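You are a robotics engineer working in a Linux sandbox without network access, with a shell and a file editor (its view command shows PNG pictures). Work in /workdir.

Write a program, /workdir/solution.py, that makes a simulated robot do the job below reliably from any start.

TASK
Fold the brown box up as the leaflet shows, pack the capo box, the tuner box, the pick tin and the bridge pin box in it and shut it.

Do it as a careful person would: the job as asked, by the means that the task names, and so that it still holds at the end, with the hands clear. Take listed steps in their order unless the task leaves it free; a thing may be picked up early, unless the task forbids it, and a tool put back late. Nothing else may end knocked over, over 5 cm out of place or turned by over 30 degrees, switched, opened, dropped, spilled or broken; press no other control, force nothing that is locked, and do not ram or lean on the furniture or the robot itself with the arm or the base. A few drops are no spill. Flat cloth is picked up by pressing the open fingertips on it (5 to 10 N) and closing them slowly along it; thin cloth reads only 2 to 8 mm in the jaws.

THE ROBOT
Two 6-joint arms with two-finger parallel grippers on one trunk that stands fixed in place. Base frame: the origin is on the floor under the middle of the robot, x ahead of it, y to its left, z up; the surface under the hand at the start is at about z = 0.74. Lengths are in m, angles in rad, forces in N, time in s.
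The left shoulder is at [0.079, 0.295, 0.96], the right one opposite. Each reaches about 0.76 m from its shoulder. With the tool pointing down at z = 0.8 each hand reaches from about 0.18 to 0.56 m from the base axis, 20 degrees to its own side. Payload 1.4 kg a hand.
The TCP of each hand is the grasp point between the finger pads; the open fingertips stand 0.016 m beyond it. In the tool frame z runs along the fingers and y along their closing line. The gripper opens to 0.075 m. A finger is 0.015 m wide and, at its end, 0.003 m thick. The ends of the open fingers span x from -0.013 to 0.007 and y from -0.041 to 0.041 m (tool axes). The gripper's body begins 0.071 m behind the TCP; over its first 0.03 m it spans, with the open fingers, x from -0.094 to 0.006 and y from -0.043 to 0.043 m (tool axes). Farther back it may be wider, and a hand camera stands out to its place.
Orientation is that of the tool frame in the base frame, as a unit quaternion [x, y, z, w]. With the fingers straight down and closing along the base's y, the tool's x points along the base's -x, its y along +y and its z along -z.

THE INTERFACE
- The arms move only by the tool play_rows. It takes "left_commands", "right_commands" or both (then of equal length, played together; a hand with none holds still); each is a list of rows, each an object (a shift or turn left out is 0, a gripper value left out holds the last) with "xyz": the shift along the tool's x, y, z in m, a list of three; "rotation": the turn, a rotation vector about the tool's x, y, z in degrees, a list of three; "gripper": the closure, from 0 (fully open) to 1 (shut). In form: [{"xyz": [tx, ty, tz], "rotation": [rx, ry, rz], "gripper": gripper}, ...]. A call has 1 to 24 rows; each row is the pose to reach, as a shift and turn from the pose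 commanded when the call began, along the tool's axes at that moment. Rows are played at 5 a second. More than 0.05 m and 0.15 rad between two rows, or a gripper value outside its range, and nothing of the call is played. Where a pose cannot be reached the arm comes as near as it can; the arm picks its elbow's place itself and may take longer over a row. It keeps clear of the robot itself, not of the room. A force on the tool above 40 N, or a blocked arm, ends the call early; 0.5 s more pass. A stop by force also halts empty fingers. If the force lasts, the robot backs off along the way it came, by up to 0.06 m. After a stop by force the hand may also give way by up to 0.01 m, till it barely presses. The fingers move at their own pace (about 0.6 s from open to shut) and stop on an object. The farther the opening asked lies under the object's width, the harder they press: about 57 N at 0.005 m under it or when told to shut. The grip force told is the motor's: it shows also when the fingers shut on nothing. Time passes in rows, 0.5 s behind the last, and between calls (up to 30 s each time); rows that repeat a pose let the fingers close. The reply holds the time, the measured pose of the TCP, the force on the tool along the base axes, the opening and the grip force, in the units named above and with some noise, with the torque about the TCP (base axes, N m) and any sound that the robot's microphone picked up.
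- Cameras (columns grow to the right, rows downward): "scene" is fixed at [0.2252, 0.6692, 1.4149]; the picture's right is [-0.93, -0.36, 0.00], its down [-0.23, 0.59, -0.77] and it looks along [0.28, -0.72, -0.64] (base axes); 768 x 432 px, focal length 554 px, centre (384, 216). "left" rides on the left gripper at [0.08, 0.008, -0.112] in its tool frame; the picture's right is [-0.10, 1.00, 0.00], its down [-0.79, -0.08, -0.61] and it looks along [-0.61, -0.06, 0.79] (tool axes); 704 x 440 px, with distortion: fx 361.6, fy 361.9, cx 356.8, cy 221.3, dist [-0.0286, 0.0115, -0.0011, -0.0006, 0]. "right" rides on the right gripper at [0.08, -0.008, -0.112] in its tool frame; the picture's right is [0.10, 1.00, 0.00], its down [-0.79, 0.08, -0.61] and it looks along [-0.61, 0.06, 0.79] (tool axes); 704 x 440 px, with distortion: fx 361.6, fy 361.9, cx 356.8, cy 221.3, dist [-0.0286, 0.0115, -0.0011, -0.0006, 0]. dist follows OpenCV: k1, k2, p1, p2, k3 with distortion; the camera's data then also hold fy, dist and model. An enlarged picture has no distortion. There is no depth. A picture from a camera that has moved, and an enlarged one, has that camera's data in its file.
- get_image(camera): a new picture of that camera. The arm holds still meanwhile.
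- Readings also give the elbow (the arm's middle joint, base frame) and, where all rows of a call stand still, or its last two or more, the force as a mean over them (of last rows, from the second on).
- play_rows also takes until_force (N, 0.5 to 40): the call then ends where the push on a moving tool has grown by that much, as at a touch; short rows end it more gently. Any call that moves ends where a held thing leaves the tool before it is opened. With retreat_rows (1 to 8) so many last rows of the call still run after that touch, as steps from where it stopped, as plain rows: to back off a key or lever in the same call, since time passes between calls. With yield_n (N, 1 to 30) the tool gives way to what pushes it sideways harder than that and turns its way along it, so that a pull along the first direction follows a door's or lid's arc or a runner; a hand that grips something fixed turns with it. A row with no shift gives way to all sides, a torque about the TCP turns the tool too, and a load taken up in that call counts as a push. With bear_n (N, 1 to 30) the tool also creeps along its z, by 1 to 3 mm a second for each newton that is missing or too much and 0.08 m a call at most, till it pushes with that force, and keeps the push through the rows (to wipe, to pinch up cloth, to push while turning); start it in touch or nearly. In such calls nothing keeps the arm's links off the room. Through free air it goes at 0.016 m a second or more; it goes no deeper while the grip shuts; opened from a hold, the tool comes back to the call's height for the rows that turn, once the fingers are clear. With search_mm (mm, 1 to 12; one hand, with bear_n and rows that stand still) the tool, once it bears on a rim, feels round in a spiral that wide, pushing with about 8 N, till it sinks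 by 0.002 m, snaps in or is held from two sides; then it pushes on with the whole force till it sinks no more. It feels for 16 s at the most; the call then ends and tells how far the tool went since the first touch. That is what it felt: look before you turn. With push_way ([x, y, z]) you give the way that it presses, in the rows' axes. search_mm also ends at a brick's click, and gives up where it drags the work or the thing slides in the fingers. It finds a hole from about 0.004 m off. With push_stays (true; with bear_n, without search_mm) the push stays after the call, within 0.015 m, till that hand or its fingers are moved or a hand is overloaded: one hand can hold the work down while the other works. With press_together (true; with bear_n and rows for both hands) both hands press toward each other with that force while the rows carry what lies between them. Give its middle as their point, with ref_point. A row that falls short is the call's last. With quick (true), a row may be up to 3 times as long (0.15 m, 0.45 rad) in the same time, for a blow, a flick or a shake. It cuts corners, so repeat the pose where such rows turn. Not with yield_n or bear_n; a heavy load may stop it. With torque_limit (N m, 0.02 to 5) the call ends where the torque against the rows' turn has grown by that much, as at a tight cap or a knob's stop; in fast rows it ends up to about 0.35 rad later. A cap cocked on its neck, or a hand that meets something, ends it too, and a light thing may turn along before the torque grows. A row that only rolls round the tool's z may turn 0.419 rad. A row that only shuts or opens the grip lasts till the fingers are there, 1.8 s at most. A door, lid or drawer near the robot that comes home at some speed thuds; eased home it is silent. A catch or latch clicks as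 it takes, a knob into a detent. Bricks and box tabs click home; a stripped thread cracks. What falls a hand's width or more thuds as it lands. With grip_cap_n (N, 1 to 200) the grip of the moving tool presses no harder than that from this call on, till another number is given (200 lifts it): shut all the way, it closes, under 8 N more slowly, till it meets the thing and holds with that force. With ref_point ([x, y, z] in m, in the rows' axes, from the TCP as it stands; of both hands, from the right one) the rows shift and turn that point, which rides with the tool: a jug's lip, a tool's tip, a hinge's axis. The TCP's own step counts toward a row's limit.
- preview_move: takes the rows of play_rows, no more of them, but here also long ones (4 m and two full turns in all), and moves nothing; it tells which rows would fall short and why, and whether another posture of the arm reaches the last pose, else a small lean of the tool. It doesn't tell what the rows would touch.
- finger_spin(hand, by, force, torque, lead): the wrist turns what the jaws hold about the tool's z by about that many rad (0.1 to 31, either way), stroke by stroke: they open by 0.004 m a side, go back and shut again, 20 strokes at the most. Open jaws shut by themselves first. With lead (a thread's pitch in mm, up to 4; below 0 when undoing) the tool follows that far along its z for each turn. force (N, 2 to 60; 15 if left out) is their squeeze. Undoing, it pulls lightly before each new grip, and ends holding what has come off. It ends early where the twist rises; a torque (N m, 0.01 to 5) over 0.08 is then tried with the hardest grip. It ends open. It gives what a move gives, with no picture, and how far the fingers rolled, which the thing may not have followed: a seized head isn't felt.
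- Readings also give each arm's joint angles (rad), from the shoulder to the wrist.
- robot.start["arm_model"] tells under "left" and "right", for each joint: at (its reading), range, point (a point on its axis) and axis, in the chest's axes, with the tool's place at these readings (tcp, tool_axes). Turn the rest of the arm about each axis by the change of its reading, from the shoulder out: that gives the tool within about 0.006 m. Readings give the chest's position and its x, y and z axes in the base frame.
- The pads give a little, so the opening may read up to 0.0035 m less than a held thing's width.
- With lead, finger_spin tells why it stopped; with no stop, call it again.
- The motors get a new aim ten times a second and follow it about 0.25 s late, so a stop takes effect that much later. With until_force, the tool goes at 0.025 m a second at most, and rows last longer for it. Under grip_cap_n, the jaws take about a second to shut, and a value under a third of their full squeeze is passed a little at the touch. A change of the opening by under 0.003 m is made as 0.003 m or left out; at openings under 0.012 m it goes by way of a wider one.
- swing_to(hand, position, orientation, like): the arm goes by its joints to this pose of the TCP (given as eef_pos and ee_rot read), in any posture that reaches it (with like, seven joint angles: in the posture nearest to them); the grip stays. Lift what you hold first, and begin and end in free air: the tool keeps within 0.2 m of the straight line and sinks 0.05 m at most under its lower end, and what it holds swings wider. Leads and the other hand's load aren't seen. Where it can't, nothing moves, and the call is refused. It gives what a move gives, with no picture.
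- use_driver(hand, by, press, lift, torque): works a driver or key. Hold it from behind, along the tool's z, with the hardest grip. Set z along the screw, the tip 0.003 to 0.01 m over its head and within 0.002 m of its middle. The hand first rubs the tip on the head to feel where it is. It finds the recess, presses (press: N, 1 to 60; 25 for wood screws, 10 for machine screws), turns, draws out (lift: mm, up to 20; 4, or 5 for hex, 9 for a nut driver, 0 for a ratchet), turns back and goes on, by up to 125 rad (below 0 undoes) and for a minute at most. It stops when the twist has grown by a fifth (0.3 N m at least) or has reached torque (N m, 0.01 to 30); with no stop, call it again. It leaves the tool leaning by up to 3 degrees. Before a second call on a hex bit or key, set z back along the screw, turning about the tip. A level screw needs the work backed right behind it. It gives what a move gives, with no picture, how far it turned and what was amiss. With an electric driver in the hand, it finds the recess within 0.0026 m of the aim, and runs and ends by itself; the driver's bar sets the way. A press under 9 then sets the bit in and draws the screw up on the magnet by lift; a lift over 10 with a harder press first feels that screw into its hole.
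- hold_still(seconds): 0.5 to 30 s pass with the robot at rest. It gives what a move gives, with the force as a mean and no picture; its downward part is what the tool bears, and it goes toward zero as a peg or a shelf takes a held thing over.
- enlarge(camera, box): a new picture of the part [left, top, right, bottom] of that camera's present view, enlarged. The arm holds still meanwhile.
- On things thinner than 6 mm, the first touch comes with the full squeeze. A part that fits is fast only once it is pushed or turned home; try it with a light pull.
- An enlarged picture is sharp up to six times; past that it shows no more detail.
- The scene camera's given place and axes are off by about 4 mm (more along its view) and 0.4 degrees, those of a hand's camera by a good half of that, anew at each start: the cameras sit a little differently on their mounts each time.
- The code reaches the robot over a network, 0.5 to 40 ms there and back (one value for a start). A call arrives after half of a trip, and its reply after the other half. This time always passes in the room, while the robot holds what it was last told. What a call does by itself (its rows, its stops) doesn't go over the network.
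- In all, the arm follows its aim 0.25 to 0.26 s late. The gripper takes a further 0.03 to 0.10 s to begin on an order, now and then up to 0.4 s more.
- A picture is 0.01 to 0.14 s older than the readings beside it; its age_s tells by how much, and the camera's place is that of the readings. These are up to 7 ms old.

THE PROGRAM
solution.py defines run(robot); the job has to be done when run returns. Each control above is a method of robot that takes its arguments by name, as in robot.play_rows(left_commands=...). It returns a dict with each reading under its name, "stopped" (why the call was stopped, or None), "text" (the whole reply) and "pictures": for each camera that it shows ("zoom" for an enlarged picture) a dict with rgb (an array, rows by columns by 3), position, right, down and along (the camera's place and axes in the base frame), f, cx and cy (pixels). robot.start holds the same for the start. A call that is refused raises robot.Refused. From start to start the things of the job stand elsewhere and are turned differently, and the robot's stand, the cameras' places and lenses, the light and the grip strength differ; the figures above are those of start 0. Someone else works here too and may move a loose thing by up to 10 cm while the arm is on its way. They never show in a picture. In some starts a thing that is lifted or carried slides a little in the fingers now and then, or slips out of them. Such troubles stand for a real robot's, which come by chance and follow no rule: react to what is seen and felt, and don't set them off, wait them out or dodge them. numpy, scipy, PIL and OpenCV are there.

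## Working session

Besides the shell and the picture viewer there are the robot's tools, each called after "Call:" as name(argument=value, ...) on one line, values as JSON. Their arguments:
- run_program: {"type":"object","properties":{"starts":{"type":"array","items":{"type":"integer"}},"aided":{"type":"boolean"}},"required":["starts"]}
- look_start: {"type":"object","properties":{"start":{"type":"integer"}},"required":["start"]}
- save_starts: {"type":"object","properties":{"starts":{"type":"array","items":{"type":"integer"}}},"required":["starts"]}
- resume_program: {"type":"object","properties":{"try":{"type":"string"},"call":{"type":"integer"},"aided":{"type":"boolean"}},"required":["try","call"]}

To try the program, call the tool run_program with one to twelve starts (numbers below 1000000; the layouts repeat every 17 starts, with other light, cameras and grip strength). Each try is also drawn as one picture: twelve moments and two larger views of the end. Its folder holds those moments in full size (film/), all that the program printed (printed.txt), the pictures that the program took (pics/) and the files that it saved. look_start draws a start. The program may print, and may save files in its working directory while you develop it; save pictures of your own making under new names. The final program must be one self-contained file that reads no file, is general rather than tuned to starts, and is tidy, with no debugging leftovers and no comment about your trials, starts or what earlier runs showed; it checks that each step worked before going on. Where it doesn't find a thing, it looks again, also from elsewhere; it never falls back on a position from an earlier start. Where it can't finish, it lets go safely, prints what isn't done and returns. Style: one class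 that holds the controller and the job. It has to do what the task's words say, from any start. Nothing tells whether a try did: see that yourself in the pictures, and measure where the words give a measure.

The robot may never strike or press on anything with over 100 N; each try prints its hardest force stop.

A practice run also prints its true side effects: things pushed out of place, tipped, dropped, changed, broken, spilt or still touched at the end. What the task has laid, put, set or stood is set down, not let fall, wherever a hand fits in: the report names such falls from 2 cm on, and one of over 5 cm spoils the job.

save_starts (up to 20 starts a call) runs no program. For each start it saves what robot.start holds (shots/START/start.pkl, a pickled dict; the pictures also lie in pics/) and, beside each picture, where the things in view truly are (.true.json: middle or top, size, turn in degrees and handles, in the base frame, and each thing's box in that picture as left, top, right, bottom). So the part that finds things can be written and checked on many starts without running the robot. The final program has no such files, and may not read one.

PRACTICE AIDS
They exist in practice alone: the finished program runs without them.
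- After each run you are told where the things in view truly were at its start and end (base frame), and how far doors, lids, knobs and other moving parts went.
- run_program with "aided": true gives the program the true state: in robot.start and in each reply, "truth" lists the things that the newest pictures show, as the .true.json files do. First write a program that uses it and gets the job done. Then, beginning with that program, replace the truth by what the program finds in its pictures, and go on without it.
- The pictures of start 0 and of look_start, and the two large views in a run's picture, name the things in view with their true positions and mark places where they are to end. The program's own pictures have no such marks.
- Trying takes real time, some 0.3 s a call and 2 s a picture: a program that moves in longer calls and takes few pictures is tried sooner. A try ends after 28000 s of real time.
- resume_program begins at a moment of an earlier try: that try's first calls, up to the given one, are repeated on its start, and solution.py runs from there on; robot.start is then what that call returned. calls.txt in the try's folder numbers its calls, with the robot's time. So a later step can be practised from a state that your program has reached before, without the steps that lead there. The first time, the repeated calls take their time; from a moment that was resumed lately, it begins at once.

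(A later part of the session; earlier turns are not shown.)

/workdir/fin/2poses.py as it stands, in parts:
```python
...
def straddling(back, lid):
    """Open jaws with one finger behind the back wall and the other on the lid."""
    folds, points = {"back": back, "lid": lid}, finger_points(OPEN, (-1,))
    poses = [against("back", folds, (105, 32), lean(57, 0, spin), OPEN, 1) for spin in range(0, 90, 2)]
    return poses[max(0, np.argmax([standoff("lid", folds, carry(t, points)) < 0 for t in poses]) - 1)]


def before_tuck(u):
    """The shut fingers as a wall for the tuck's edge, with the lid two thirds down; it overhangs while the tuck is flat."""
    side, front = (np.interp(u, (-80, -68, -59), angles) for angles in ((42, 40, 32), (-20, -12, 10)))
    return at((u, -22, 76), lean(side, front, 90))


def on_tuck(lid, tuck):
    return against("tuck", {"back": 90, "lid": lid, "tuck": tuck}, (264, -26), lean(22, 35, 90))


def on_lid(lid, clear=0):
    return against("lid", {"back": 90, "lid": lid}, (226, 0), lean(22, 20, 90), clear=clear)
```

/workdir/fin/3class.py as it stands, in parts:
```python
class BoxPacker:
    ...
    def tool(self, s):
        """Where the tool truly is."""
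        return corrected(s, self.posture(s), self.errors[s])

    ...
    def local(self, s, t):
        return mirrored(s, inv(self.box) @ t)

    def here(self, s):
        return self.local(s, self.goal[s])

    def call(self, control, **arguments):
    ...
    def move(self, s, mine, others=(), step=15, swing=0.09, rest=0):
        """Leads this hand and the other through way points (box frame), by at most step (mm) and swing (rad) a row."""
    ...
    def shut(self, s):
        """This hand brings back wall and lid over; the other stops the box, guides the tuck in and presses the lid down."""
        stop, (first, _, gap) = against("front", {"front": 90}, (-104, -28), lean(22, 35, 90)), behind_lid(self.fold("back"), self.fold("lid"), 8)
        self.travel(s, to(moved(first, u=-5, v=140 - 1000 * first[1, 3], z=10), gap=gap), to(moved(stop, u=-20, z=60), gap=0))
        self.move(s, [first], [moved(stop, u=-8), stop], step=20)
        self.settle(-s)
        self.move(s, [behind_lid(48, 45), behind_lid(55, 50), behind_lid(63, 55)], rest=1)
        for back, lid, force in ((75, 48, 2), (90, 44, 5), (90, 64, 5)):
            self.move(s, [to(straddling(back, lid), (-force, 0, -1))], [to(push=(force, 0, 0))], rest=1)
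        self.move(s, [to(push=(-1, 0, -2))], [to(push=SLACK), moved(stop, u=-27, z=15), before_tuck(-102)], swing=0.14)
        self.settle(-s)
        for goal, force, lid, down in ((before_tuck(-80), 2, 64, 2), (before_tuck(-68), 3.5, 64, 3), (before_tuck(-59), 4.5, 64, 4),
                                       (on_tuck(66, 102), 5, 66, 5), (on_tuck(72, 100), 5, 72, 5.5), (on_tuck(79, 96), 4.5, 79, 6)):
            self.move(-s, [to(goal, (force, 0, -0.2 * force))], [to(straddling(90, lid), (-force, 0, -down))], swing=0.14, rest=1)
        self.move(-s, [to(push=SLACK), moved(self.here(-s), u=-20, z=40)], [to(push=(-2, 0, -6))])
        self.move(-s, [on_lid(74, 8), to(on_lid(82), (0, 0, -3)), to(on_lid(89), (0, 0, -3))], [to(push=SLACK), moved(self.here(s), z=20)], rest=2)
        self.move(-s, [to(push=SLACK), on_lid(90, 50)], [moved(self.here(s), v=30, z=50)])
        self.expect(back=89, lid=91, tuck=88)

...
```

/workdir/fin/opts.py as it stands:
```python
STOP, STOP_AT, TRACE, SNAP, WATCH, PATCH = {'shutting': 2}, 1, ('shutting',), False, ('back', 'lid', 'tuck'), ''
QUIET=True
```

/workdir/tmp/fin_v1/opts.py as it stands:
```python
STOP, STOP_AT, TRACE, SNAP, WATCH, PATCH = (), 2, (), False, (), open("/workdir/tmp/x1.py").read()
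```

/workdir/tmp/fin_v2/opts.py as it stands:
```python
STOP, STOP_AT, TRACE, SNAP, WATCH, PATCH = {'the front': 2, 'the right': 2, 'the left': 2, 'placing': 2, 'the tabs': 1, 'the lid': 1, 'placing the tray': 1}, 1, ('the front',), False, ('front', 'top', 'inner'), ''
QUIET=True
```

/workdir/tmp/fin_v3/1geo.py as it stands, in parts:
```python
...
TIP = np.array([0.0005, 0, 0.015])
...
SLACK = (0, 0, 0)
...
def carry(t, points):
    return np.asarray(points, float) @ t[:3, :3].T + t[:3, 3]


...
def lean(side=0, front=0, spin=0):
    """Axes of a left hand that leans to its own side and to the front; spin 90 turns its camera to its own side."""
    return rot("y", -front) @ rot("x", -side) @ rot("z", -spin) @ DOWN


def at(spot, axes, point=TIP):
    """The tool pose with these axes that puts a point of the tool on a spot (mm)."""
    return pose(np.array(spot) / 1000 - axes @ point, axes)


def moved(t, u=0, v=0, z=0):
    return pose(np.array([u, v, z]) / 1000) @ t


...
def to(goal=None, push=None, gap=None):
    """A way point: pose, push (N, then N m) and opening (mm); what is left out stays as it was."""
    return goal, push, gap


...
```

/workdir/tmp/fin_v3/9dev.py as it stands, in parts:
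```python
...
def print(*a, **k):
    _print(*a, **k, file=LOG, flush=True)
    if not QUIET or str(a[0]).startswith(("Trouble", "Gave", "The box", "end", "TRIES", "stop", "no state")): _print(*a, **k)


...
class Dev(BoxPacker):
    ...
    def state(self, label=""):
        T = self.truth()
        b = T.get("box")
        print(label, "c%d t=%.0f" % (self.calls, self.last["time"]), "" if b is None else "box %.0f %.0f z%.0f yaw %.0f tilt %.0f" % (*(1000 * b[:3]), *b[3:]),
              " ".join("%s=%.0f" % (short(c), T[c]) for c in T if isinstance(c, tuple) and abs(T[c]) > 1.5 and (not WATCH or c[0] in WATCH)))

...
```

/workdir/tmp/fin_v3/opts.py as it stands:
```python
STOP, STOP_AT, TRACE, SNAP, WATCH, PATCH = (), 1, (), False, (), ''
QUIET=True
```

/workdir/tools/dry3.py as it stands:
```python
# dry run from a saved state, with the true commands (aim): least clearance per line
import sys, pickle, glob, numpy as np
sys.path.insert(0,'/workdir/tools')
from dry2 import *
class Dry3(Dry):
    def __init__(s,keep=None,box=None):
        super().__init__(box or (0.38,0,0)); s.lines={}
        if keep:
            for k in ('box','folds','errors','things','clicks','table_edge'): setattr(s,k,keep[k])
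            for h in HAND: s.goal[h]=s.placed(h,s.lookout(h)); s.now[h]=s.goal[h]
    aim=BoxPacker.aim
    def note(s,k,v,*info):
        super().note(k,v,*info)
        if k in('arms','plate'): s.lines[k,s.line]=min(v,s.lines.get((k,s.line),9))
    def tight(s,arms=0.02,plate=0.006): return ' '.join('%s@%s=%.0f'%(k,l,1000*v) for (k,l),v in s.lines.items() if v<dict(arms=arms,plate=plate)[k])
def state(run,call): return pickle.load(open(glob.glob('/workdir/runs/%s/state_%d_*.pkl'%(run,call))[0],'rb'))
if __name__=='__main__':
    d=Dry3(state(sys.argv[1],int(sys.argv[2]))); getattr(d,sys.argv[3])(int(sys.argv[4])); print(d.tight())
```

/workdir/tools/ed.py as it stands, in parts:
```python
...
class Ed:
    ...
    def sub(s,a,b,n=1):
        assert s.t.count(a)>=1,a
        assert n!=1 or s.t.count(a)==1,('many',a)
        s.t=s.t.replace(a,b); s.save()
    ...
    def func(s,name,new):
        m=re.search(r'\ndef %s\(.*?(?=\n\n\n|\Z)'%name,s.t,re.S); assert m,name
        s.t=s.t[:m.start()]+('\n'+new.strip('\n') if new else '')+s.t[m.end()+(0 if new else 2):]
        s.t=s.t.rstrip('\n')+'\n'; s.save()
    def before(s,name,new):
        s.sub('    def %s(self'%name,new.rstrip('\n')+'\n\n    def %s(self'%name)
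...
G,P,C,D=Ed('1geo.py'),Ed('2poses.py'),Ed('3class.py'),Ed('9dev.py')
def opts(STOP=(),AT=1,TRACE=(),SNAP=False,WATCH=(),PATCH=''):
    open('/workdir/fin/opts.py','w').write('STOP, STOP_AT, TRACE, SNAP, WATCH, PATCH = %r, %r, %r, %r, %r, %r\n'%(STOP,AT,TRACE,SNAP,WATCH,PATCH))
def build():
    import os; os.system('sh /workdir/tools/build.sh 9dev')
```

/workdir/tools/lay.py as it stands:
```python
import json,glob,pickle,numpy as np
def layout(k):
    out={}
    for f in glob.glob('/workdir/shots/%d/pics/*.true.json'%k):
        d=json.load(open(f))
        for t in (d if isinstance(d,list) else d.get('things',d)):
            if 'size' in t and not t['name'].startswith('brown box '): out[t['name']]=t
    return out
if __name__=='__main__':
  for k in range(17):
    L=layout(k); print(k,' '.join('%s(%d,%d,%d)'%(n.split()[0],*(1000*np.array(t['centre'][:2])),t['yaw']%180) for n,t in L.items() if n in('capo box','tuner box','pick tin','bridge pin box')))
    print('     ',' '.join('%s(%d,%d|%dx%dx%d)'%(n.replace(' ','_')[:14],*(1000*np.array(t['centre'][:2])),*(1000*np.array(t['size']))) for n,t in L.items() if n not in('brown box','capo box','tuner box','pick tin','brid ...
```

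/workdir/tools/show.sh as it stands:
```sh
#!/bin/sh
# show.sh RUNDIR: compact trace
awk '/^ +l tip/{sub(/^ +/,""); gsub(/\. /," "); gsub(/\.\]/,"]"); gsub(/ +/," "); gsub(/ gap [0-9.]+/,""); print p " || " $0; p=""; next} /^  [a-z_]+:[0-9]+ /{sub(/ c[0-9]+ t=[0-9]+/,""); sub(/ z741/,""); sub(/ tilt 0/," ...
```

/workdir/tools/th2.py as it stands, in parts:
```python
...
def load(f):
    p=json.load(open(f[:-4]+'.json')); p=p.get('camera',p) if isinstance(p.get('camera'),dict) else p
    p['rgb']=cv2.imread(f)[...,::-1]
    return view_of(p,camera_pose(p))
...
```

Call:
resume_program(try="118_start46", call=379, aided=true)

```text
start 46: the program ran to its end; ended at 670 s after 29 calls; force stops 0; side effects: none; picture: runs/121_start46/film.png
truly, at the start (base frame, m): brown box middle [0.356, -0.105, 0.741], turned -104.0 degrees; capo box middle [0.281, 0.127, 0.749], turned 48.0 degrees; brown box inside top [0.357, -0.106, 0.743], turned -104.0 degrees; tuner box middle [0.546, -0.325, 0.749], turned -154.0 degrees; pick tin middle [0.37, 0.141, 0.748], turned 20.0 degrees; bridge pin box middle [0.361, -0.372, 0.748], turned -145.0 degrees; brown box left front ear middle [0.292, 0.024, 0.741], turned to -0.0 degrees (shut 90.0, open 0.0); brown box wall top middle [0.242, -0.076, 0.741], turned to -0.0 degrees (shut 90.0, open 0.0); brown box left side middle [0.383, 0.0, 0.741], turned to 0.0 degrees (shut 90.0, open 0.0); brown box front wall middle [0.267, -0.082, 0.741], turned to -0.0 degrees (shut 90.0, open 0.0); brown box inner wall middle [0.217, -0.07, 0.741], turned to 0.0 degrees (shut 90.0, open 0.0); brown box right side middle [0.328, -0.211, 0.741], turned to 0.0 degrees (shut 90.0, open 0.0); brown box right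 front ear middle [0.237, -0.187, 0.741], turned to -0.0 degrees (shut 90.0, open 0.0); brown box right back ear middle [0.417, -0.234, 0.741], turned to 0.0 degrees (shut 90.0, open 0.0); brown box left back ear middle [0.471, -0.023, 0.741], turned to 0.0 degrees (shut 90.0, open 0.0); brown box back wall middle [0.445, -0.128, 0.741], turned to -0.0 degrees (shut 90.0, open 0.0)
truly, at the end (base frame, m): brown box middle [0.413, -0.052, 0.741], turned -78.0 degrees; capo box middle [0.375, -0.024, 0.752], turned -78.0 degrees; brown box inside top [0.414, -0.052, 0.743], turned -78.0 degrees; tuner box middle [0.443, -0.083, 0.752], turned -77.0 degrees; pick tin middle [0.424, -0.003, 0.751], turned -78.0 degrees; bridge pin box middle [0.395, -0.105, 0.751], turned -78.0 degrees; brown box left lid wing middle [0.464, 0.043, 0.839], turned to 88.3 degrees (shut 90.0, open 0.0); brown box lid flap middle [0.471, -0.04, 0.911], turned to 51.7 degrees (shut 90.0, open 0.0); brown box right lid wing middle [0.498, -0.118, 0.839], turned to 90.7 degrees (shut 90.0, open 0.0); brown box right front ear middle [0.36, -0.123, 0.764], turned to 89.6 degrees (shut 90.0, open 0.0); brown box wall top middle [0.348, -0.066, 0.787], turned to 83.7 degrees (shut 90.0, open 0.0); brown box right side middle [0.431, -0.137, 0.764], turned to 89.9 degrees (shut 90.0, open 0.0); brown box left side middle [0.395, 0.032, 0.764], turned to 90.5 degrees (shut 90.0, open 0.0); brown box inner wall middle [0.352, -0.065, 0.765], turned to 95.3 degrees (shut 90.0, open 0.0); brown box front wall middle [0.345, -0.067, 0.764], turned to 89.4 degrees (shut 90.0, open 0.0); brown box lid middle [0.497, -0.035, 0.839], turned to 50.0 degrees (shut 90.0, open 0.0)
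truly, parts that move: brown box left front ear turns from 90 (shut) to 0 (open) degrees: -0 at the start, -0 to 90.1 on the way, 89.6 at the end; brown box wall top turns from 90 (shut) to 0 (open) degrees: -0 at the start, -0 to 84.5 on the way, 83.7 at the end; brown box left side turns from 90 (shut) to 0 (open) degrees: 0 at the start, 0 to 90.6 on the way, 90.5 at the end; brown box front wall turns from 90 (shut) to 0 (open) degrees: -0 at the start, -0 to 90.5 on the way, 89.4 at the end; brown box inner wall turns from 90 (shut) to 0 (open) degrees: 0 at the start, 0 to 95.3 on the way, 95.3 at the end; brown box right side turns from 90 (shut) to 0 (open) degrees: 0 at the start, 0 to 89.9 on the way, 89.9 at the end; brown box right front ear turns from 90 (shut) to 0 (open) degrees: -0 at the start, -0 to 90 on the way, 89.6 at the end; brown box right back ear turns from 90 (shut) to 0 (open) degrees: 0 at the start, 0 to 85.3 on the way, 85.3 at the end
stop before shutting the lid
end c408 t=670 box 413 -52 z741 yaw 12 tilt 0 tuck=52 lid=50
TRIES {'shutting the lid': 2} troubles ()
```

```bash
cd /workdir; tools/show.sh 121_start46
```

```text
state 120_start46/state_379_631.10.pkl
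  look[379] t=634 box 394 -31 -0 off -5 10 2 top=106(84)
== shutting the lid +1
  travel:761 box 399 -41 yaw -2 lid=45 tuck=50 || l tip [154 128 85] err [-1 0 -3] | r tip [-95 -30 96] err [-1 -2 -1]
  shut:1230 box 399 -41 yaw -2 lid=45 tuck=50 || l tip [155 28 82] err [-6 -3 3] | r tip [-79 -23 34] err [-5 5 -2]
  shut:1232 box 399 -41 yaw -2 lid=52 back=66 || l tip [83 42 70] err [ 8 -2 0] | r tip [-74 -27 35] err [-1 1 -1]
  shut:1234 box 398 -41 yaw -2 lid=49 back=73 || l tip [74 14 66] err [1 1 2] | r tip [-75 -26 35] err [-1 2 -2]
  shut:1234 box 398 -41 yaw -2 lid=49 back=91 tuck=50 || l tip [53 15 61] err [-2 1 -3] | r tip [-74 -26 35] err [-0 2 -1]
  shut:1234 box 398 -40 yaw -1 lid=62 back=91 tuck=50 || l tip [44 19 57] err [-2 1 -2] | r tip [-74 -27 36] err [-0 1 -1]
  shut:1235 box 398 -40 yaw -1 tuck=50 lid=64 back=90 || l tip [46 20 56] err [-1 2 -3] | r tip [-102 -23 75] err [ 0 -1 -1]
  shut:1239 box 397 -41 yaw -1 tuck=61 lid=68 back=85 || l tip [47 20 56] err [ 0 2 -3] | r tip [-85 -24 74] err [-5 -2 -2]
  shut:1239 box 396 -42 yaw 0 tuck=80 lid=68 back=83 || l tip [46 18 58] err [ 0 0 -1] | r tip [-73 -20 69] err [-5 2 -7]
  shut:1239 box 396 -42 yaw 0 tuck=84 lid=68 back=84 || l tip [45 19 57] err [-1 1 -2] | r tip [-66 -18 67] err [-7 4 -9]
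  shut:1239 box 395 -41 yaw 0 tuck=82 lid=67 back=86 || l tip [41 20 57] err [-4 1 -1] | r tip [-66 -17 65] err [-10 9 -10]
  shut:1239 box 395 -41 yaw 0 tuck=90 lid=70 back=87 || l tip [38 21 56] err [-4 1 0] | r tip [-64 -17 53] err [-5 9 -9]
  shut:1239 box 395 -41 yaw 0 tuck=95 lid=72 back=87 || l tip [35 23 58] err [-4 0 6] | r tip [-61 -17 46] err [ 0 9 -1]
  shut:1240 box 389 -40 yaw 0 tuck=34 lid=74 back=85 || l tip [36 24 57] err [-3 1 6] | r tip [-90 -18 74] err [ -9 8 -13]
  shut:1241 box 412 -53 yaw 12 tuck=76 lid=75 back=85 || l tip [40 25 67] err [ 1 2 -4] | r tip [-61 9 48] err [-18 9 -5]
  shut:1242 box 413 -53 yaw 12 tuck=52 lid=60 || l tip [ 40 52 116] err [ 1 -0 -6] | r tip [-44 -5 101] err [-1 -5 0]
  look[405] t=670 box 409 -42 13 off -4 10 1 top=108(84) inner=81(95) back=54 lid=47(50) tuck=52 Lwing=88 Rwing=98(91)
stop before shutting the lid
end c408 t=670 box 413 -52 z741 yaw 12 tilt 0 tuck=52 lid=50
TRIES {'shutting the lid': 2} troubles ()
```

```bash
cd /workdir; python3 - <<'E'
import sys; sys.path.insert(0,'/workdir/tools')
from ed import *
P.func('before_tuck','''
def before_tuck(u):
    """The shut fingers as a wall for the tuck's edge, with the lid two thirds down; it overhangs while the tuck is flat."""
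    z, side, front = (np.interp(u, (-80, -68, -59), values) for values in ((79, 83, 83), (42, 40, 32), (-20, -12, 10)))
    return at((u, -22, z), lean(side, front, 90))
''')
P.sub('(264, -26), lean(22, 35, 90))','(262, -26), lean(22, 25, 90))')
C.sub('''        for goal, force, lid, down in ((before_tuck(-80), 2, 64, 2), (before_tuck(-68), 3.5, 64, 3), (before_tuck(-59), 4.5, 64, 4),
                                       (on_tuck(66, 102), 5, 66, 5), (on_tuck(72, 100), 5, 72, 5.5), (on_tuck(79, 96), 4.5, 79, 6)):
            self.move(-s, [to(goal, (force, 0, -0.2 * force))], [to(straddling(90, lid), (-force, 0, -down))], swing=0.14, rest=1)
        self.move(-s, [to(push=SLACK), moved(self.here(-s), u=-20, z=40)], [to(push=(-2, 0, -6))])
''','''        lacking = np.zeros((2, 3))  # push that the hands are found to need on top
        for goal, force, lid, down in ((before_tuck(-80), 2.5, 64, 2), (before_tuck(-68), 4, 64, 3), (before_tuck(-59), 5, 64, 4),
                                       (on_tuck(66, 102), 5.5, 66, 5), (on_tuck(72, 100), 5.5, 72, 5.5), (on_tuck(77, 98), 5.5, 78, 6), (None, 5.5, 81, 6)):
            pushes = lacking + ((force, 0, 0), (-force, 0, -down))
            self.move(-s, [to(goal, pushes[0])], [to(straddling(90, lid), pushes[1])], swing=0.14, rest=1)
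            lacking = np.clip(lacking - np.array([self.miss(-s), self.miss(s)]) * (0.2, 0, 0.2), -6, 6)
        self.move(-s, [to(push=SLACK), moved(self.here(-s), u=-20, z=40)], [to(push=(-1.5, 0, pushes[1, 2]))])
''')
C.before('call','''    def miss(self, s):
        """How far (mm, box frame) the fingertips lie off their goal."""
        return 1000 * (carry(self.local(s, self.tool(s)), TIP) - carry(self.here(s), TIP))
''')
build()
E
```

```text
(no output)
```

Call:
resume_program(try="118_start46", call=379, aided=true)

```text
start 46: the program ran to its end; ended at 673 s after 33 calls; force stops 0; side effects: none; picture: runs/122_start46/film.png
truly, at the start (base frame, m): brown box middle [0.356, -0.105, 0.741], turned -104.0 degrees; capo box middle [0.281, 0.127, 0.749], turned 48.0 degrees; brown box inside top [0.357, -0.106, 0.743], turned -104.0 degrees; tuner box middle [0.546, -0.325, 0.749], turned -154.0 degrees; pick tin middle [0.37, 0.141, 0.748], turned 20.0 degrees; bridge pin box middle [0.361, -0.372, 0.748], turned -145.0 degrees; brown box left front ear middle [0.292, 0.024, 0.741], turned to -0.0 degrees (shut 90.0, open 0.0); brown box wall top middle [0.242, -0.076, 0.741], turned to -0.0 degrees (shut 90.0, open 0.0); brown box left side middle [0.383, 0.0, 0.741], turned to 0.0 degrees (shut 90.0, open 0.0); brown box front wall middle [0.267, -0.082, 0.741], turned to -0.0 degrees (shut 90.0, open 0.0); brown box inner wall middle [0.217, -0.07, 0.741], turned to 0.0 degrees (shut 90.0, open 0.0); brown box right side middle [0.328, -0.211, 0.741], turned to 0.0 degrees (shut 90.0, open 0.0); brown box right front ear middle [0.237, -0.187, 0.741], turned to -0.0 degrees (shut 90.0, open 0.0); brown box right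 back ear middle [0.417, -0.234, 0.741], turned to 0.0 degrees (shut 90.0, open 0.0); brown box left back ear middle [0.471, -0.023, 0.741], turned to 0.0 degrees (shut 90.0, open 0.0); brown box back wall middle [0.445, -0.128, 0.741], turned to -0.0 degrees (shut 90.0, open 0.0)
truly, at the end (base frame, m): brown box middle [0.394, -0.042, 0.741], turned -93.0 degrees; brown box right side middle [0.39, -0.128, 0.764], turned to 89.8 degrees (shut 90.0, open 0.0); brown box right lid wing middle [0.395, -0.123, 0.766], turned to 91.6 degrees (shut 90.0, open 0.0); brown box left side middle [0.397, 0.045, 0.764], turned to 90.5 degrees (shut 90.0, open 0.0); brown box left lid wing middle [0.402, 0.041, 0.766], turned to 88.3 degrees (shut 90.0, open 0.0); brown box right front ear middle [0.325, -0.097, 0.764], turned to 89.6 degrees (shut 90.0, open 0.0); brown box left front ear middle [0.33, 0.019, 0.764], turned to 89.6 degrees (shut 90.0, open 0.0); brown box wall top middle [0.328, -0.039, 0.787], turned to 83.9 degrees (shut 90.0, open 0.0); brown box lid middle [0.401, -0.042, 0.783], turned to 95.6 degrees (shut 90.0, open 0.0); brown box inner wall middle [0.331, -0.039, 0.765], turned to 95.1 degrees (shut 90.0, open 0.0); brown box front wall middle [0.324, -0.038, 0.764], turned to 89.4 degrees (shut 90.0, open 0.0); brown box lid flap middle [0.336, -0.039, 0.762], turned to 84.0 degrees (shut 90.0, open 0.0); brown box back wall middle [0.464, -0.045, 0.764], turned to 87.4 degrees (shut 90.0, open 0.0); power plug middle [0.41, -0.441, 0.746], turned -90.0 degrees; fretboard oil bottle middle [0.562, 0.307, 0.779], turned -90.0 degrees; wax pot middle [0.487, 0.357, 0.765], turned -90.0 degrees
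truly, parts that move: brown box left front ear turns from 90 (shut) to 0 (open) degrees: -0 at the start, -0 to 90 on the way, 89.6 at the end; brown box wall top turns from 90 (shut) to 0 (open) degrees: -0 at the start, -0 to 84.5 on the way, 83.9 at the end; brown box left side turns from 90 (shut) to 0 (open) degrees: 0 at the start, 0 to 90.6 on the way, 90.5 at the end; brown box front wall turns from 90 (shut) to 0 (open) degrees: -0 at the start, -0 to 90.5 on the way, 89.4 at the end; brown box inner wall turns from 90 (shut) to 0 (open) degrees: 0 at the start, 0 to 95.1 on the way, 95.1 at the end; brown box right side turns from 90 (shut) to 0 (open) degrees: 0 at the start, 0 to 89.9 on the way, 89.8 at the end; brown box right front ear turns from 90 (shut) to 0 (open) degrees: -0 at the start, -0 to 90 on the way, 89.6 at the end; brown box right back ear turns from 90 (shut) to 0 (open) degrees: 0 at the start, 0 to 89.4 on the way, 89.4 at the end
The box is folded, packed and shut.
end c412 t=673 box 394 -42 z741 yaw -3 tilt 0 lid=96
TRIES {} troubles ()
```

```bash
cd /workdir; tools/show.sh 122_start46 | tail -n +9
```

```text
  shut:1238 box 398 -43 yaw -4 lid=58 back=91 tuck=50 || l tip [45 16 60] err [-1 -2 1] | r tip [-73 -28 36] err [ 1 -0 0]
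  shut:1239 box 398 -43 yaw -4 tuck=50 lid=61 back=89 || l tip [47 18 59] err [1 0 0] | r tip [-96 -23 78] err [ 6 -1 -1]
  shut:1245 box 398 -43 yaw -3 tuck=60 lid=62 back=88 || l tip [48 18 60] err [ 2 -0 1] | r tip [-84 -24 81] err [-4 -2 2]
  shut:1245 box 397 -43 yaw -3 tuck=87 lid=62 back=87 || l tip [46 18 59] err [ 0 -0 0] | r tip [-64 -22 81] err [ 4 -0 -2]
  shut:1245 box 397 -43 yaw -3 tuck=93 lid=62 back=88 || l tip [45 17 59] err [-1 -1 0] | r tip [-61 -21 78] err [-2 1 -5]
  shut:1245 box 396 -42 yaw -3 tuck=107 lid=58 back=90 || l tip [41 18 61] err [-4 -1 2] | r tip [-54 -23 78] err [1 3 1]
  shut:1245 box 395 -42 yaw -3 tuck=115 lid=62 back=90 || l tip [38 20 60] err [-5 -1 4] | r tip [-53 -23 67] err [5 3 3]
  shut:1245 box 395 -42 yaw -3 tuck=113 lid=69 back=90 || l tip [35 22 55] err [-5 -0 2] | r tip [-57 -23 55] err [3 3 1]
  shut:1245 box 395 -42 yaw -3 tuck=116 lid=78 back=90 || l tip [35 25 48] err [-4 2 -3] | r tip [-59 -25 53] err [ 1 1 -1]
  shut:1247 box 394 -42 yaw -3 lid=89 back=89 tuck=90 || l tip [34 32 39] err [ -4 8 -11] | r tip [-81 -26 91] err [-1 -0 -2]
  shut:1248 box 394 -42 yaw -3 tuck=84 lid=96 back=87 || l tip [42 27 66] err [ 3 3 -5] | r tip [-50 9 46] err [-7 9 -7]
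  shut:1249 box 394 -42 yaw -3 lid=96 tuck=84 || l tip [ 36 52 114] err [-2 -1 -6] | r tip [-42 -1 99] err [ 1 -1 -1]
  look[409] t=673 box 389 -32 -1 off -5 10 2 top=107(84) back=89 lid=92(96) tuck=88 Lwing=93(88) Rwing=94(92)
The box is folded, packed and shut.
end c412 t=673 box 394 -42 z741 yaw -3 tilt 0 lid=96
TRIES {} troubles ()
```

```bash
cd /workdir; python3 - <<'E'
import sys; sys.path.insert(0,'/workdir/tools')
from ed import *
C.sub('''((before_tuck(-80), 2.5, 64, 2), (before_tuck(-68), 4, 64, 3), (before_tuck(-59), 5, 64, 4),
                                       (on_tuck(66, 102), 5.5, 66, 5), (on_tuck(72, 100), 5.5, 72, 5.5), (on_tuck(77, 98), 5.5, 78, 6), (None, 5.5, 81, 6)):''',
'''((before_tuck(-80), 2.5, 64, 2), (before_tuck(-68), 3.5, 64, 3), (before_tuck(-60), 4, 65, 4),
                                       (on_tuck(66, 98), 4.5, 67, 5), (on_tuck(72, 97), 4.5, 73, 5.5), (on_tuck(77, 96), 4.5, 78, 5.5), (None, 4.5, 81, 5.5)):''')
P.sub('(-80, -68, -59)','(-80, -68, -60)')
C.sub('''[to(push=(-1.5, 0, pushes[1, 2]))])
        self.move(-s, [on_lid(74, 8), to(on_lid(82), (0, 0, -3)), to(on_lid(89), (0, 0, -3))], [to(push=SLACK), moved(self.here(s), z=20)], rest=2)
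''','''[to(push=(-1.5, 0, 0.7 * pushes[1, 2]))])
        self.move(-s, [on_lid(74, 8), on_lid(82), to(on_lid(89), (0, 0, -1))], [to(), to(push=SLACK), moved(self.here(s), z=20)], rest=2)
        if self.miss(-s)[2] > 1:
            self.move(-s, [to(push=(0, 0, -4))], rest=2)
''')
PATCH='''
old=type(packer).work
def work(self):
    old(self); self.call("hold_still",seconds=30); self.call("get_image",camera="scene"); self.state("held")
type(packer).work=work
'''
opts({'shutting':2},1,('shutting',),False,('back','lid','tuck'),PATCH)
open('/workdir/fin/opts.py','a').write('QUIET=True\n')
build()
E
```

```text
(no output)
```

Call:
resume_program(try="118_start45", call=393, aided=true)

```text
start 45: the program ran to its end; ended at 730 s after 36 calls; force stops 0; side effects: none; picture: runs/123_start45/film.png
truly, at the start (base frame, m): brown box middle [0.366, -0.052, 0.741], turned -80.0 degrees; capo box middle [0.281, 0.149, 0.749], turned 98.0 degrees; brown box inside top [0.367, -0.051, 0.743], turned -80.0 degrees; tuner box middle [0.563, -0.176, 0.749], turned 177.0 degrees; pick tin middle [0.574, 0.168, 0.748], turned 11.0 degrees; bridge pin box middle [0.342, -0.324, 0.748], turned 126.0 degrees; brown box left side middle [0.347, 0.056, 0.741], turned to 0.0 degrees (shut 90.0, open 0.0); brown box left front ear middle [0.254, 0.039, 0.741], turned to -0.0 degrees (shut 90.0, open 0.0); brown box left back ear middle [0.437, 0.071, 0.741], turned to 0.0 degrees (shut 90.0, open 0.0); brown box right front ear middle [0.292, -0.175, 0.741], turned to -0.0 degrees (shut 90.0, open 0.0); brown box right side middle [0.385, -0.159, 0.741], turned to 0.0 degrees (shut 90.0, open 0.0); brown box front wall middle [0.275, -0.067, 0.741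], turned to -0.0 degrees (shut 90.0, open 0.0); brown box wall top middle [0.25, -0.072, 0.741], turned to -0.0 degrees (shut 90.0, open 0.0); brown box back wall middle [0.456, -0.036, 0.741], turned to -0.0 degrees (shut 90.0, open 0.0); brown box inner wall middle [0.225, -0.076, 0.741], turned to 0.0 degrees (shut 90.0, open 0.0); brown box right back ear middle [0.474, -0.143, 0.741], turned to 0.0 degrees (shut 90.0, open 0.0)
truly, at the end (base frame, m): brown box middle [0.396, -0.033, 0.741], turned -90.0 degrees; brown box inside top [0.398, -0.033, 0.743], turned -90.0 degrees; brown box left lid wing middle [0.4, 0.048, 0.769], turned to 92.4 degrees (shut 90.0, open 0.0); brown box right lid wing middle [0.401, -0.115, 0.769], turned to 89.4 degrees (shut 90.0, open 0.0); brown box left side middle [0.396, 0.054, 0.764], turned to 89.7 degrees (shut 90.0, open 0.0); brown box right side middle [0.396, -0.12, 0.764], turned to 89.4 degrees (shut 90.0, open 0.0); brown box right front ear middle [0.33, -0.091, 0.764], turned to 89.6 degrees (shut 90.0, open 0.0); brown box left front ear middle [0.33, 0.025, 0.764], turned to 89.6 degrees (shut 90.0, open 0.0); brown box wall top middle [0.33, -0.033, 0.787], turned to 83.9 degrees (shut 90.0, open 0.0); brown box lid middle [0.403, -0.033, 0.786], turned to 93.3 degrees (shut 90.0, open 0.0); brown box lid flap middle [0.338, -0.033, 0.767], turned to 86.3 degrees (shut 90.0, open 0.0); brown box inner wall middle [0.334, -0.033, 0.765], turned to 95.1 degrees (shut 90.0, open 0.0); brown box front wall middle [0.327, -0.033, 0.764], turned to 89.4 degrees (shut 90.0, open 0.0); brown box back wall middle [0.466, -0.033, 0.764], turned to 87.2 degrees (shut 90.0, open 0.0); fret brush middle [0.442, 0.317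, 0.76], turned -6.0 degrees; power plug middle [0.36, -0.391, 0.746], turned -90.0 degrees
truly, parts that move: brown box left side turns from 90 (shut) to 0 (open) degrees: 0 at the start, 0 to 160.5 on the way, 89.7 at the end; brown box left front ear turns from 90 (shut) to 0 (open) degrees: -0 at the start, -77.4 to 165 on the way, 89.6 at the end; brown box left back ear turns from 90 (shut) to 0 (open) degrees: 0 at the start, -77.4 to 169 on the way, 89.4 at the end; brown box right front ear turns from 90 (shut) to 0 (open) degrees: -0 at the start, -76.9 to 157.2 on the way, 89.6 at the end; brown box right side turns from 90 (shut) to 0 (open) degrees: 0 at the start, 0 to 160.4 on the way, 89.4 at the end; brown box front wall turns from 90 (shut) to 0 (open) degrees: -0 at the start, -3.4 to 90.7 on the way, 89.4 at the end; brown box wall top turns from 90 (shut) to 0 (open) degrees: -0 at the start, -1.1 to 85.6 on the way, 83.9 at the end; brown box back wall turns from 90 (shut) to 0 (open) degrees: -0 at the start, -0.4 to 90.6 on the way, 87.2 at the end
The box is folded, packed and shut.
end c429 t=730 box 396 -33 z741 yaw 0 tilt 0 lid=93 tuck=86 back=87
TRIES {} troubles ()
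```

Call:
resume_program(try="118_start38", call=418, aided=true)

```text
start 38: the program ran to its end; ended at 724 s after 33 calls; force stops 0; side effects: none; picture: runs/124_start38/film.png
truly, at the start (base frame, m): brown box middle [0.331, 0.044, 0.741], turned -97.0 degrees; capo box middle [0.36, 0.24, 0.749], turned 56.0 degrees; brown box inside top [0.333, 0.044, 0.743], turned -97.0 degrees; tuner box middle [0.347, -0.192, 0.749], turned 51.0 degrees; pick tin middle [0.51, 0.216, 0.748], turned 73.0 degrees; bridge pin box middle [0.484, -0.191, 0.748], turned -86.0 degrees; brown box right front ear middle [0.225, -0.053, 0.741], turned to -0.0 degrees (shut 90.0, open 0.0); brown box right side middle [0.318, -0.065, 0.741], turned to 0.0 degrees (shut 90.0, open 0.0); brown box left side middle [0.345, 0.152, 0.741], turned to 0.0 degrees (shut 90.0, open 0.0); brown box left front ear middle [0.251, 0.163, 0.741], turned to -0.0 degrees (shut 90.0, open 0.0); brown box front wall middle [0.24, 0.055, 0.741], turned to -0.0 degrees (shut 90.0, open 0.0); brown box wall top middle [0.215, 0.058, 0.741], turned to -0.0 degrees (shut 90.0, open 0.0); brown box right back ear middle [0.409, -0.075, 0.741], turned to 0.0 degrees (shut 90.0, open 0.0); brown box left back ear middle [0.435, 0.141, 0.741], turned to 0.0 degrees (shut 90.0, open 0.0); brown box inner wall middle [0.189, 0.061, 0.741], turned to 0.0 degrees (shut 90.0, open 0.0); brown box back wall middle [0.423, 0.033, 0.741], turned to -0.0 degrees (shut 90.0, open 0.0)
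truly, at the end (base frame, m): brown box middle [0.405, 0.042, 0.741], turned -106.0 degrees; capo box middle [0.387, 0.081, 0.752], turned -106.0 degrees; brown box inside top [0.407, 0.042, 0.743], turned -106.0 degrees; tuner box middle [0.419, 0.002, 0.752], turned 74.0 degrees; pick tin middle [0.442, 0.073, 0.751], turned -107.0 degrees; bridge pin box middle [0.365, 0.004, 0.751], turned -105.0 degrees; brown box right lid wing middle [0.456, -0.058, 0.838], turned to 87.8 degrees (shut 90.0, open 0.0); brown box lid flap middle [0.496, 0.016, 0.917], turned to -34.5 degrees (shut 90.0, open 0.0); brown box left front ear middle [0.357, 0.116, 0.764], turned to 89.6 degrees (shut 90.0, open 0.0); brown box right side middle [0.381, -0.041, 0.764], turned to 89.3 degrees (shut 90.0, open 0.0); brown box left lid wing middle [0.501, 0.1, 0.838], turned to 89.1 degrees (shut 90.0, open 0.0); brown box wall top middle [0.341, 0.06, 0.787], turned to 83.6 degrees (shut 90.0, open 0.0); brown box left side middle [0.429, 0.126, 0.764], turned to 89.3 degrees (shut 90.0, open 0.0); brown box lid middle [0.495, 0.017, 0.838], turned to 50.5 degrees (shut 90.0, open 0.0); brown box right back ear middle [0.453, -0.035, 0.764], turned to 87.5 degrees (shut 90.0, open 0.0); brown box front wall middle [0.338, 0.061, 0.764], turned to 89.4 degrees (shut 90.0, open 0.0)
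truly, parts that move: brown box right front ear turns from 90 (shut) to 0 (open) degrees: -0 at the start, -74.8 to 159.6 on the way, 89.6 at the end; brown box right side turns from 90 (shut) to 0 (open) degrees: 0 at the start, 0 to 159.8 on the way, 89.3 at the end; brown box left side turns from 90 (shut) to 0 (open) degrees: 0 at the start, 0 to 160.6 on the way, 89.3 at the end; brown box left front ear turns from 90 (shut) to 0 (open) degrees: -0 at the start, -77.7 to 164 on the way, 89.6 at the end; brown box front wall turns from 90 (shut) to 0 (open) degrees: -0 at the start, -5.4 to 90.7 on the way, 89.4 at the end; brown box wall top turns from 90 (shut) to 0 (open) degrees: -0 at the start, -0.8 to 85.4 on the way, 83.6 at the end; brown box right back ear turns from 90 (shut) to 0 (open) degrees: 0 at the start, -72.1 to 170.7 on the way, 87.5 at the end; brown box left back ear turns from 90 (shut) to 0 (open) degrees: 0 at the start, -74.6 to 167.6 on the way, 85.4 at the end
stop before shutting the lid
end c451 t=723 box 405 42 z741 yaw -16 tilt 0 tuck=-34 lid=50
TRIES {'packing the pick tin': 2, 'shutting the lid': 2} troubles ('packing the pick tin',)
```

```bash
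cd /workdir; tools/show.sh 123_start45; tools/show.sh 124_start38
```

```text
state 118_start45/state_393_653.50.pkl
  look[393] t=656 box 398 -25 1 off -3 7 1 inner=110(95)
== shutting the lid +1
  travel:765 box 401 -32 yaw 0 lid=39 tuck=50 || l tip [175 128 71] err [-1 1 -1] | r tip [-94 -31 98] err [ 0 -3 2]
  shut:1234 box 401 -32 yaw 0 lid=39 tuck=50 back=32 || l tip [178 23 68] err [-3 -7 6] | r tip [-79 -23 35] err [-5 5 -1]
  shut:1236 box 400 -32 yaw 1 lid=52 back=62 || l tip [84 39 71] err [ 9 -5 1] | r tip [-74 -25 35] err [ 0 3 -1]
  shut:1238 box 399 -34 yaw -1 lid=47 back=73 || l tip [74 13 67] err [1 1 4] | r tip [-74 -25 35] err [-0 3 -1]
  shut:1238 box 399 -34 yaw -1 lid=48 back=91 tuck=50 || l tip [54 13 61] err [-1 -1 -3] | r tip [-74 -26 35] err [ 0 2 -1]
  shut:1238 box 398 -33 yaw -1 lid=62 tuck=50 back=91 || l tip [44 17 56] err [-2 -1 -3] | r tip [-74 -26 35] err [ 0 2 -1]
  shut:1239 box 398 -33 yaw -1 tuck=50 lid=63 back=90 || l tip [45 17 57] err [-1 -1 -2] | r tip [-94 -23 77] err [ 8 -1 -2]
  shut:1245 box 397 -33 yaw 0 tuck=62 lid=65 back=87 || l tip [46 18 57] err [-0 0 -2] | r tip [-82 -25 79] err [-2 -3 0]
  shut:1245 box 397 -33 yaw 0 tuck=77 lid=66 back=85 || l tip [47 18 58] err [ 1 -0 -1] | r tip [-70 -23 79] err [-2 -1 -4]
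  shut:1245 box 397 -33 yaw 0 tuck=88 lid=66 back=83 || l tip [48 17 61] err [ 3 -2 3] | r tip [-60 -23 80] err [-0 -1 -3]
  shut:1245 box 397 -33 yaw 0 tuck=92 lid=64 back=86 || l tip [43 17 61] err [-1 -2 4] | r tip [-61 -23 76] err [-4 3 -2]
  shut:1245 box 397 -33 yaw 0 tuck=105 lid=64 back=90 || l tip [38 18 60] err [-4 -3 5] | r tip [-57 -23 65] err [2 3 0]
  shut:1245 box 397 -33 yaw 0 tuck=110 lid=68 back=90 || l tip [36 19 57] err [-4 -3 4] | r tip [-57 -24 55] err [4 2 1]
  shut:1245 box 397 -33 yaw 0 tuck=116 lid=75 back=90 || l tip [35 22 52] err [-4 -1 2] | r tip [-57 -26 55] err [4 0 2]
  shut:1247 box 397 -33 yaw 0 lid=83 back=87 tuck=92 || l tip [38 25 49] err [-0 1 -2] | r tip [-81 -29 94] err [-0 -3 0]
  shut:1248 box 396 -33 yaw 0 tuck=88 lid=91 back=87 || l tip [40 23 68] err [ 2 -0 -3] | r tip [-40 2 55] err [3 2 3]
  shut:1250 box 396 -33 yaw 0 tuck=86 lid=93 back=87 || l tip [40 23 68] err [ 2 -0 -3] | r tip [-41 3 50] err [ 2 3 -2]
  shut:1251 box 396 -33 yaw 0 lid=93 tuck=86 || l tip [ 36 52 116] err [-2 -1 -5] | r tip [-39 1 99] err [ 4 1 -2]
  look[424] t=698 box 394 -26 1 off -2 7 1 back=89 lid=91(93) tuck=88 Lwing=92 Rwing=92(89)
held c429 t=730 box 396 -33 z741 yaw 0 tilt 0 lid=93 tuck=86 back=87
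The box is folded, packed and shut.
end c429 t=730 box 396 -33 z741 yaw 0 tilt 0 lid=93 tuck=86 back=87
TRIES {} troubles ()
state 118_start38/state_418_679.70.pkl
  look[418] t=682 box 391 36 -5 off -4 -8 -1 top=64(84)
== shutting the lid -1
  travel:765 box 395 44 yaw -4 lid=47 tuck=44 || l tip [-95 -28 98] err [-1 0 2] | r tip [186 130 49] err [-2 3 -5]
  shut:1234 box 395 44 yaw -4 lid=47 tuck=44 back=18 || l tip [-81 -22 30] err [-7 6 -6] | r tip [189 26 48] err [-4 -4 5]
  shut:1236 box 395 45 yaw -5 lid=67 back=47 || l tip [-76 -26 35] err [-2 2 -2] | r tip [87 43 75] err [12 -1 5]
  shut:1238 box 395 45 yaw -5 lid=63 back=55 tuck=44 || l tip [-75 -26 34] err [-1 2 -2] | r tip [81 12 72] err [ 8 -0 8]
  shut:1238 box 395 45 z742 yaw -4 lid=54 back=90 tuck=44 || l tip [-74 -26 35] err [-0 2 -1] | r tip [52 12 69] err [-3 -2 4]
  shut:1238 box 395 44 z742 yaw -4 lid=58 back=90 tuck=44 || l tip [-74 -26 35] err [-0 2 -1] | r tip [43 16 61] err [-3 -2 2]
  shut:1239 box 395 44 yaw -4 tuck=47 lid=65 back=87 || l tip [-94 -22 77] err [ 8 0 -2] | r tip [47 18 59] err [ 1 0 -0]
  shut:1245 box 394 45 yaw -5 tuck=60 lid=68 back=83 || l tip [-82 -22 78] err [-2 0 -1] | r tip [48 18 59] err [ 1 0 -0]
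  shut:1245 box 394 45 yaw -5 tuck=71 lid=66 back=83 || l tip [-74 -21 76] err [-6 1 -7] | r tip [48 17 61] err [ 2 -1 2]
  shut:1245 box 394 45 yaw -5 tuck=80 lid=64 back=82 || l tip [-62 -19 78] err [-2 3 -5] | r tip [47 17 65] err [ 2 -1 6]
  shut:1245 box 390 42 yaw -3 tuck=86 lid=64 back=82 || l tip [-56 -22 76] err [ 0 4 -1] | r tip [44 17 65] err [ 0 -2 8]
  shut:1245 box 390 42 yaw -3 tuck=88 lid=67 back=83 || l tip [-60 -21 65] err [0 5 0] | r tip [41 21 63] err [-0 0 8]
  shut:1245 box 390 42 yaw -3 tuck=90 lid=71 back=84 || l tip [-62 -21 52] err [-1 5 -2] | r tip [38 21 57] err [-2 -1 5]
  shut:1245 box 390 42 yaw -3 tuck=90 lid=71 back=84 || l tip [-62 -22 52] err [-1 4 -1] | r tip [37 23 60] err [-2 -1 9]
  shut:1247 box 390 42 yaw -3 tuck=3 lid=78 back=86 || l tip [-94 -23 80] err [-12 3 -13] | r tip [43 27 53] err [4 4 2]
  shut:1248 box 411 49 yaw -10 tuck=-37 lid=75 back=85 || l tip [-56 -2 49] err [-13 -2 -3] | r tip [44 26 67] err [ 6 3 -3]
  shut:1251 box 411 49 yaw -10 tuck=-37 lid=60 || l tip [-44 -6 99] err [-1 -6 -2] | r tip [ 42 50 121] err [ 4 -3 0]
  look[448] t=723 box 402 34 -17 off -3 -8 -1 top=63(84) back=50 lid=47(50) tuck=-23(-34) Lwing=102(89) Rwing=85(88)
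stop before shutting the lid
end c451 t=723 box 405 42 z741 yaw -16 tilt 0 tuck=-34 lid=50
TRIES {'packing the pick tin': 2, 'shutting the lid': 2} troubles ('packing the pick tin',)
```

```bash
cd /workdir; cat > tools/folds.py <<'E'
import sys,glob,pickle
for run in sys.argv[1:]:
    print(run)
    for f in sorted(glob.glob('/workdir/runs/%s/state_*'%run),key=lambda f:int(f.split('_')[-2])):
        k=pickle.load(open(f,'rb'))
        if not k['clicks']: continue
        T={t['name'][10:]:t.get('now') for t in k['last'].get('truth',[]) if t['name'].startswith('brown box ')}
        print('  ',f.split('_')[-2],'%.0f'%k['last']['time'],k['tries'][-1][:22].ljust(22),*['%s=%.0f(%s)'%(n,k['folds'][n,0],'-' if T.get(m) is None else '%.0f'%T[m]) for n,m in (('back','back wall'),('lid','lid'),('tuck','lid flap'))])
E
python3 tools/folds.py 118_start38 118_start45 118_start50
```

```text
118_start38
   172 332 the front wall         back=11(13) lid=5(-) tuck=-3(-)
   181 344 placing the tray       back=7(13) lid=5(-) tuck=-3(-)
   197 374 the lid                back=43(-) lid=47(-) tuck=-3(-)
   229 417 the left wing          back=37(43) lid=52(47) tuck=-2(-1)
   257 454 the right wing         back=45(44) lid=46(47) tuck=-3(1)
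   269 476 the tuck               back=47(-) lid=44(-) tuck=50(51)
   279 495 squaring the front wal back=46(-) lid=42(44) tuck=51(-)
   305 532 packing the capo box   back=46(-) lid=42(44) tuck=51(51)
   332 564 packing the tuner box  back=46(-) lid=42(49) tuck=52(51)
   362 602 packing the pick tin   back=41(-) lid=46(-) tuck=53(44)
   390 643 packing the pick tin   back=19(-) lid=48(47) tuck=44(44)
   418 680 packing the bridge pin back=17(-) lid=49(47) tuck=44(44)
   447 721 shutting the lid       back=89(87) lid=91(93) tuck=88(86)
118_start45
   172 334 the front wall         back=12(14) lid=5(-) tuck=-0(-)
   181 348 placing the tray       back=9(14) lid=5(-) tuck=-0(-)
   197 379 the lid                back=43(-) lid=47(-) tuck=-1(-)
   229 422 the left wing          back=38(44) lid=50(46) tuck=-2(1)
   260 463 the right wing         back=44(46) lid=47(45) tuck=-2(1)
   272 486 the tuck               back=48(-) lid=44(-) tuck=50(50)
   284 507 squaring the front wal back=43(-) lid=43(44) tuck=51(-)
   311 539 packing the capo box   back=43(-) lid=43(44) tuck=51(50)
   339 578 packing the tuner box  back=41(-) lid=43(39) tuck=49(50)
   367 616 packing the pick tin   back=33(-) lid=39(39) tuck=51(50)
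   393 654 packing the bridge pin back=33(-) lid=39(39) tuck=51(50)
   405 679 shutting the lid       back=32(-) lid=39(-) tuck=51(-)
   417 703 shutting the lid       back=32(-) lid=40(-) tuck=49(-)
   429 726 shutting the lid       back=31(-) lid=40(-) tuck=49(50)
   441 751 shutting the lid       back=32(-) lid=40(-) tuck=49(50)
   453 775 shutting the lid       back=31(-) lid=40(-) tuck=49(-)
   465 799 shutting the lid       back=31(-) lid=40(-) tuck=49(50)
   477 823 shutting the lid       back=32(-) lid=40(-) tuck=49(50)
   489 847 shutting the lid       back=32(-) lid=40(-) tuck=49(-)
118_start50
   167 333 the front wall         back=12(13) lid=5(-) tuck=-2(-)
   176 347 placing the tray       back=8(13) lid=4(-) tuck=-2(-)
   192 373 the lid                back=8(-) lid=5(-) tuck=-3(-)
   208 404 the lid                back=43(-) lid=47(-) tuck=-3(-)
   239 445 the left wing          back=37(45) lid=49(44) tuck=-2(-1)
   269 486 the right wing         back=47(45) lid=44(45) tuck=-3(-1)
   281 508 the tuck               back=47(-) lid=42(-) tuck=50(50)
   293 530 squaring the front wal back=45(-) lid=41(41) tuck=48(-)
   302 543 placing the open box   back=45(44) lid=40(41) tuck=50(-)
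   328 574 packing the capo box   back=46(40) lid=39(41) tuck=50(50)
   352 605 packing the tuner box  back=43(-) lid=39(40) tuck=51(50)
   376 638 packing the pick tin   back=40(-) lid=38(40) tuck=51(50)
   400 671 packing the bridge pin back=39(-) lid=39(40) tuck=51(50)
   423 707 shutting the lid       back=89(87) lid=91(93) tuck=88(87)
```

```bash
cd /workdir; sed -n '/packing the pick tin/,/shutting/p' runs/118_start38/log.txt | grep -v inspect | cut -c1-200;  sed -n '/packing the tuner/,/bridge pin/p' runs/118_start45/log.txt | grep -v inspect | cut -c1-200; cat tools/dry4.py; cat tools/dry5.py
```

```text
== packing the pick tin 
   found left [509. 203.  71.] (55, 40, 16) true [510. 216. 748.  73.   0.]
   previews 1
   plan width 40 tool z [ 0.  0. -1.] slot [23. 40. 90.] z 3
Trouble with packing the pick tin: the pick tin is not in the left hand
  look[362] t=609 box 394 36 -5 off -1 -9 -1 top=66(84)
== packing the pick tin 
   found left [510. 211.  71.] (55, 40, 16) true [510. 216. 748.  73.   0.]
   previews 1
   plan width 40 tool z [ 0.26  0.   -0.97] slot [ 23.  40. -90.] z 3
  look[390] t=646 box 391 37 -5 off -4 -8 -1 top=65(84)
== packing the bridge pin box 
   found right [ 480. -202.   94.] (50, 36, 16) true [ 484. -191.  748.  -86.    0.]
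   previews 1
   plan width 50 tool z [-0.   -0.17 -0.98] slot [-26. -43.  90.] z 3
  look[418] t=683 box 391 37 -5 off -4 -7 -1 top=64(84)
== shutting the lid -1
TRIES {'packing the pick tin': 2} troubles ('packing the pick tin',)
== packing the tuner box 
   found right [ 561. -169.   -2.] (62, 40, 18) true [ 563. -176.  749.  177.    0.]
   previews 1
   plan width 40 tool z [ 0.34  0.   -0.94] slot [ 23. -37.  90.] z 3
  look[339] t=581 box 398 -25 1 off -3 7 1 inner=109(95)
== packing the pick tin 
   found left [565. 180.  12.] (55, 40, 16) true [574. 168. 748.  11.   0.]
   previews 1
   plan width 40 tool z [ 0.34  0.   -0.94] slot [ 23.  40. -90.] z 3
  look[367] t=619 box 398 -25 1 off -3 7 1 inner=110(95)
== packing the bridge pin box 
# offline packing plans for all layouts
import sys; sys.path.insert(0,'/workdir/tools')
from dry3 import *
from lay import layout
class Dry4(Dry3):
    def reaches(s,h,path):
        for t in s.way(h,path[0])+path[1:]:
            t=s.aim(h,moved(s.placed(h,t),u=-10,z=-10),np.zeros(6))
            p=carry(t,np.vstack([finger_points(50)[::3],BODY]))
            if np.maximum(p[:,0]-0.166,p[:,2]-0.875).min()<0: return False
        return True
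def sim(box,places,verbose=True):
    d=Dry4(box=box); d.clicks=2
    for h in HAND: d.expect(h,side=88,fear=88,bear=88,wing=90)
    d.expect(front=89,top=82,inner=97,back=43,lid=47,tuck=50); d.tries=[]; out=[]; ok=True
    for name in THINGS:
        d.things[name]=lying(*places[name]),THINGS[name][0]; text=name.split()[0]+':'
        for k in range(8):
            d.tries.append(name); s=1 if carry(inv(d.box),d.things[name][0][:3,3])[1]>0 else -1
            d.goal[s]=d.placed(s,d.lookout(s)); plan=d.plan(s,name,[])
            if plan:
                hold,width,slot=plan; t=d.things[name][0]
                text+='w%d t%.0f (%d,%d,%d) way%d/%d'%(width,np.degrees(np.arccos(-hold[2,2])),*np.round(1000*(inv(d.box)@slot)[:3,3]),d.in_the_way(t@hold,OPEN),d.in_the_way(slot@hold,width+5))
                d.things[name]=slot,THINGS[name][0]; break
            before=d.things[name][0]; d.reset(); d.draw_near(s,name); text+='D(%.2f) '%d.w['reach'][0]
            d.things[name]=blend(before,d.things[name][0],0.78),THINGS[name][0]
        else: text+='FAIL'; ok=False
        out.append(text)
    return ok,out
if __name__=='__main__':
    for k in range(17):
        L=layout(k); places={n:(*L[n]['centre'][:2],L[n]['yaw']) for n in THINGS}
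        print(k,' | '.join(sim((float(sys.argv[1]),np.clip(LAY[k][1],-.03,.03),0),places)[1]),flush=True)
# random places
import sys; sys.path.insert(0,'/workdir/tools')
from dry4 import *
rng=np.random.default_rng(int(sys.argv[1])); n=0; cnt={}
for k in range(40):
    box=(rng.uniform(.376,.40),rng.uniform(-.03,.03),0)
    places={name:(rng.uniform(.22,.67),box[1]+rng.choice([-1,1])*rng.uniform(.125,.4),rng.uniform(0,180)) for name in THINGS}
    ok,out=sim(box,places)
    for name,t in zip(THINGS,out):
        c=t.count('D('); cnt[c]=cnt.get(c,0)+1
        if 'FAIL' in t or c>2 or 'D(-' in t or 'way0/0' not in t: print(np.round(box,3),np.round(places[name],3),t)
print(cnt)
```

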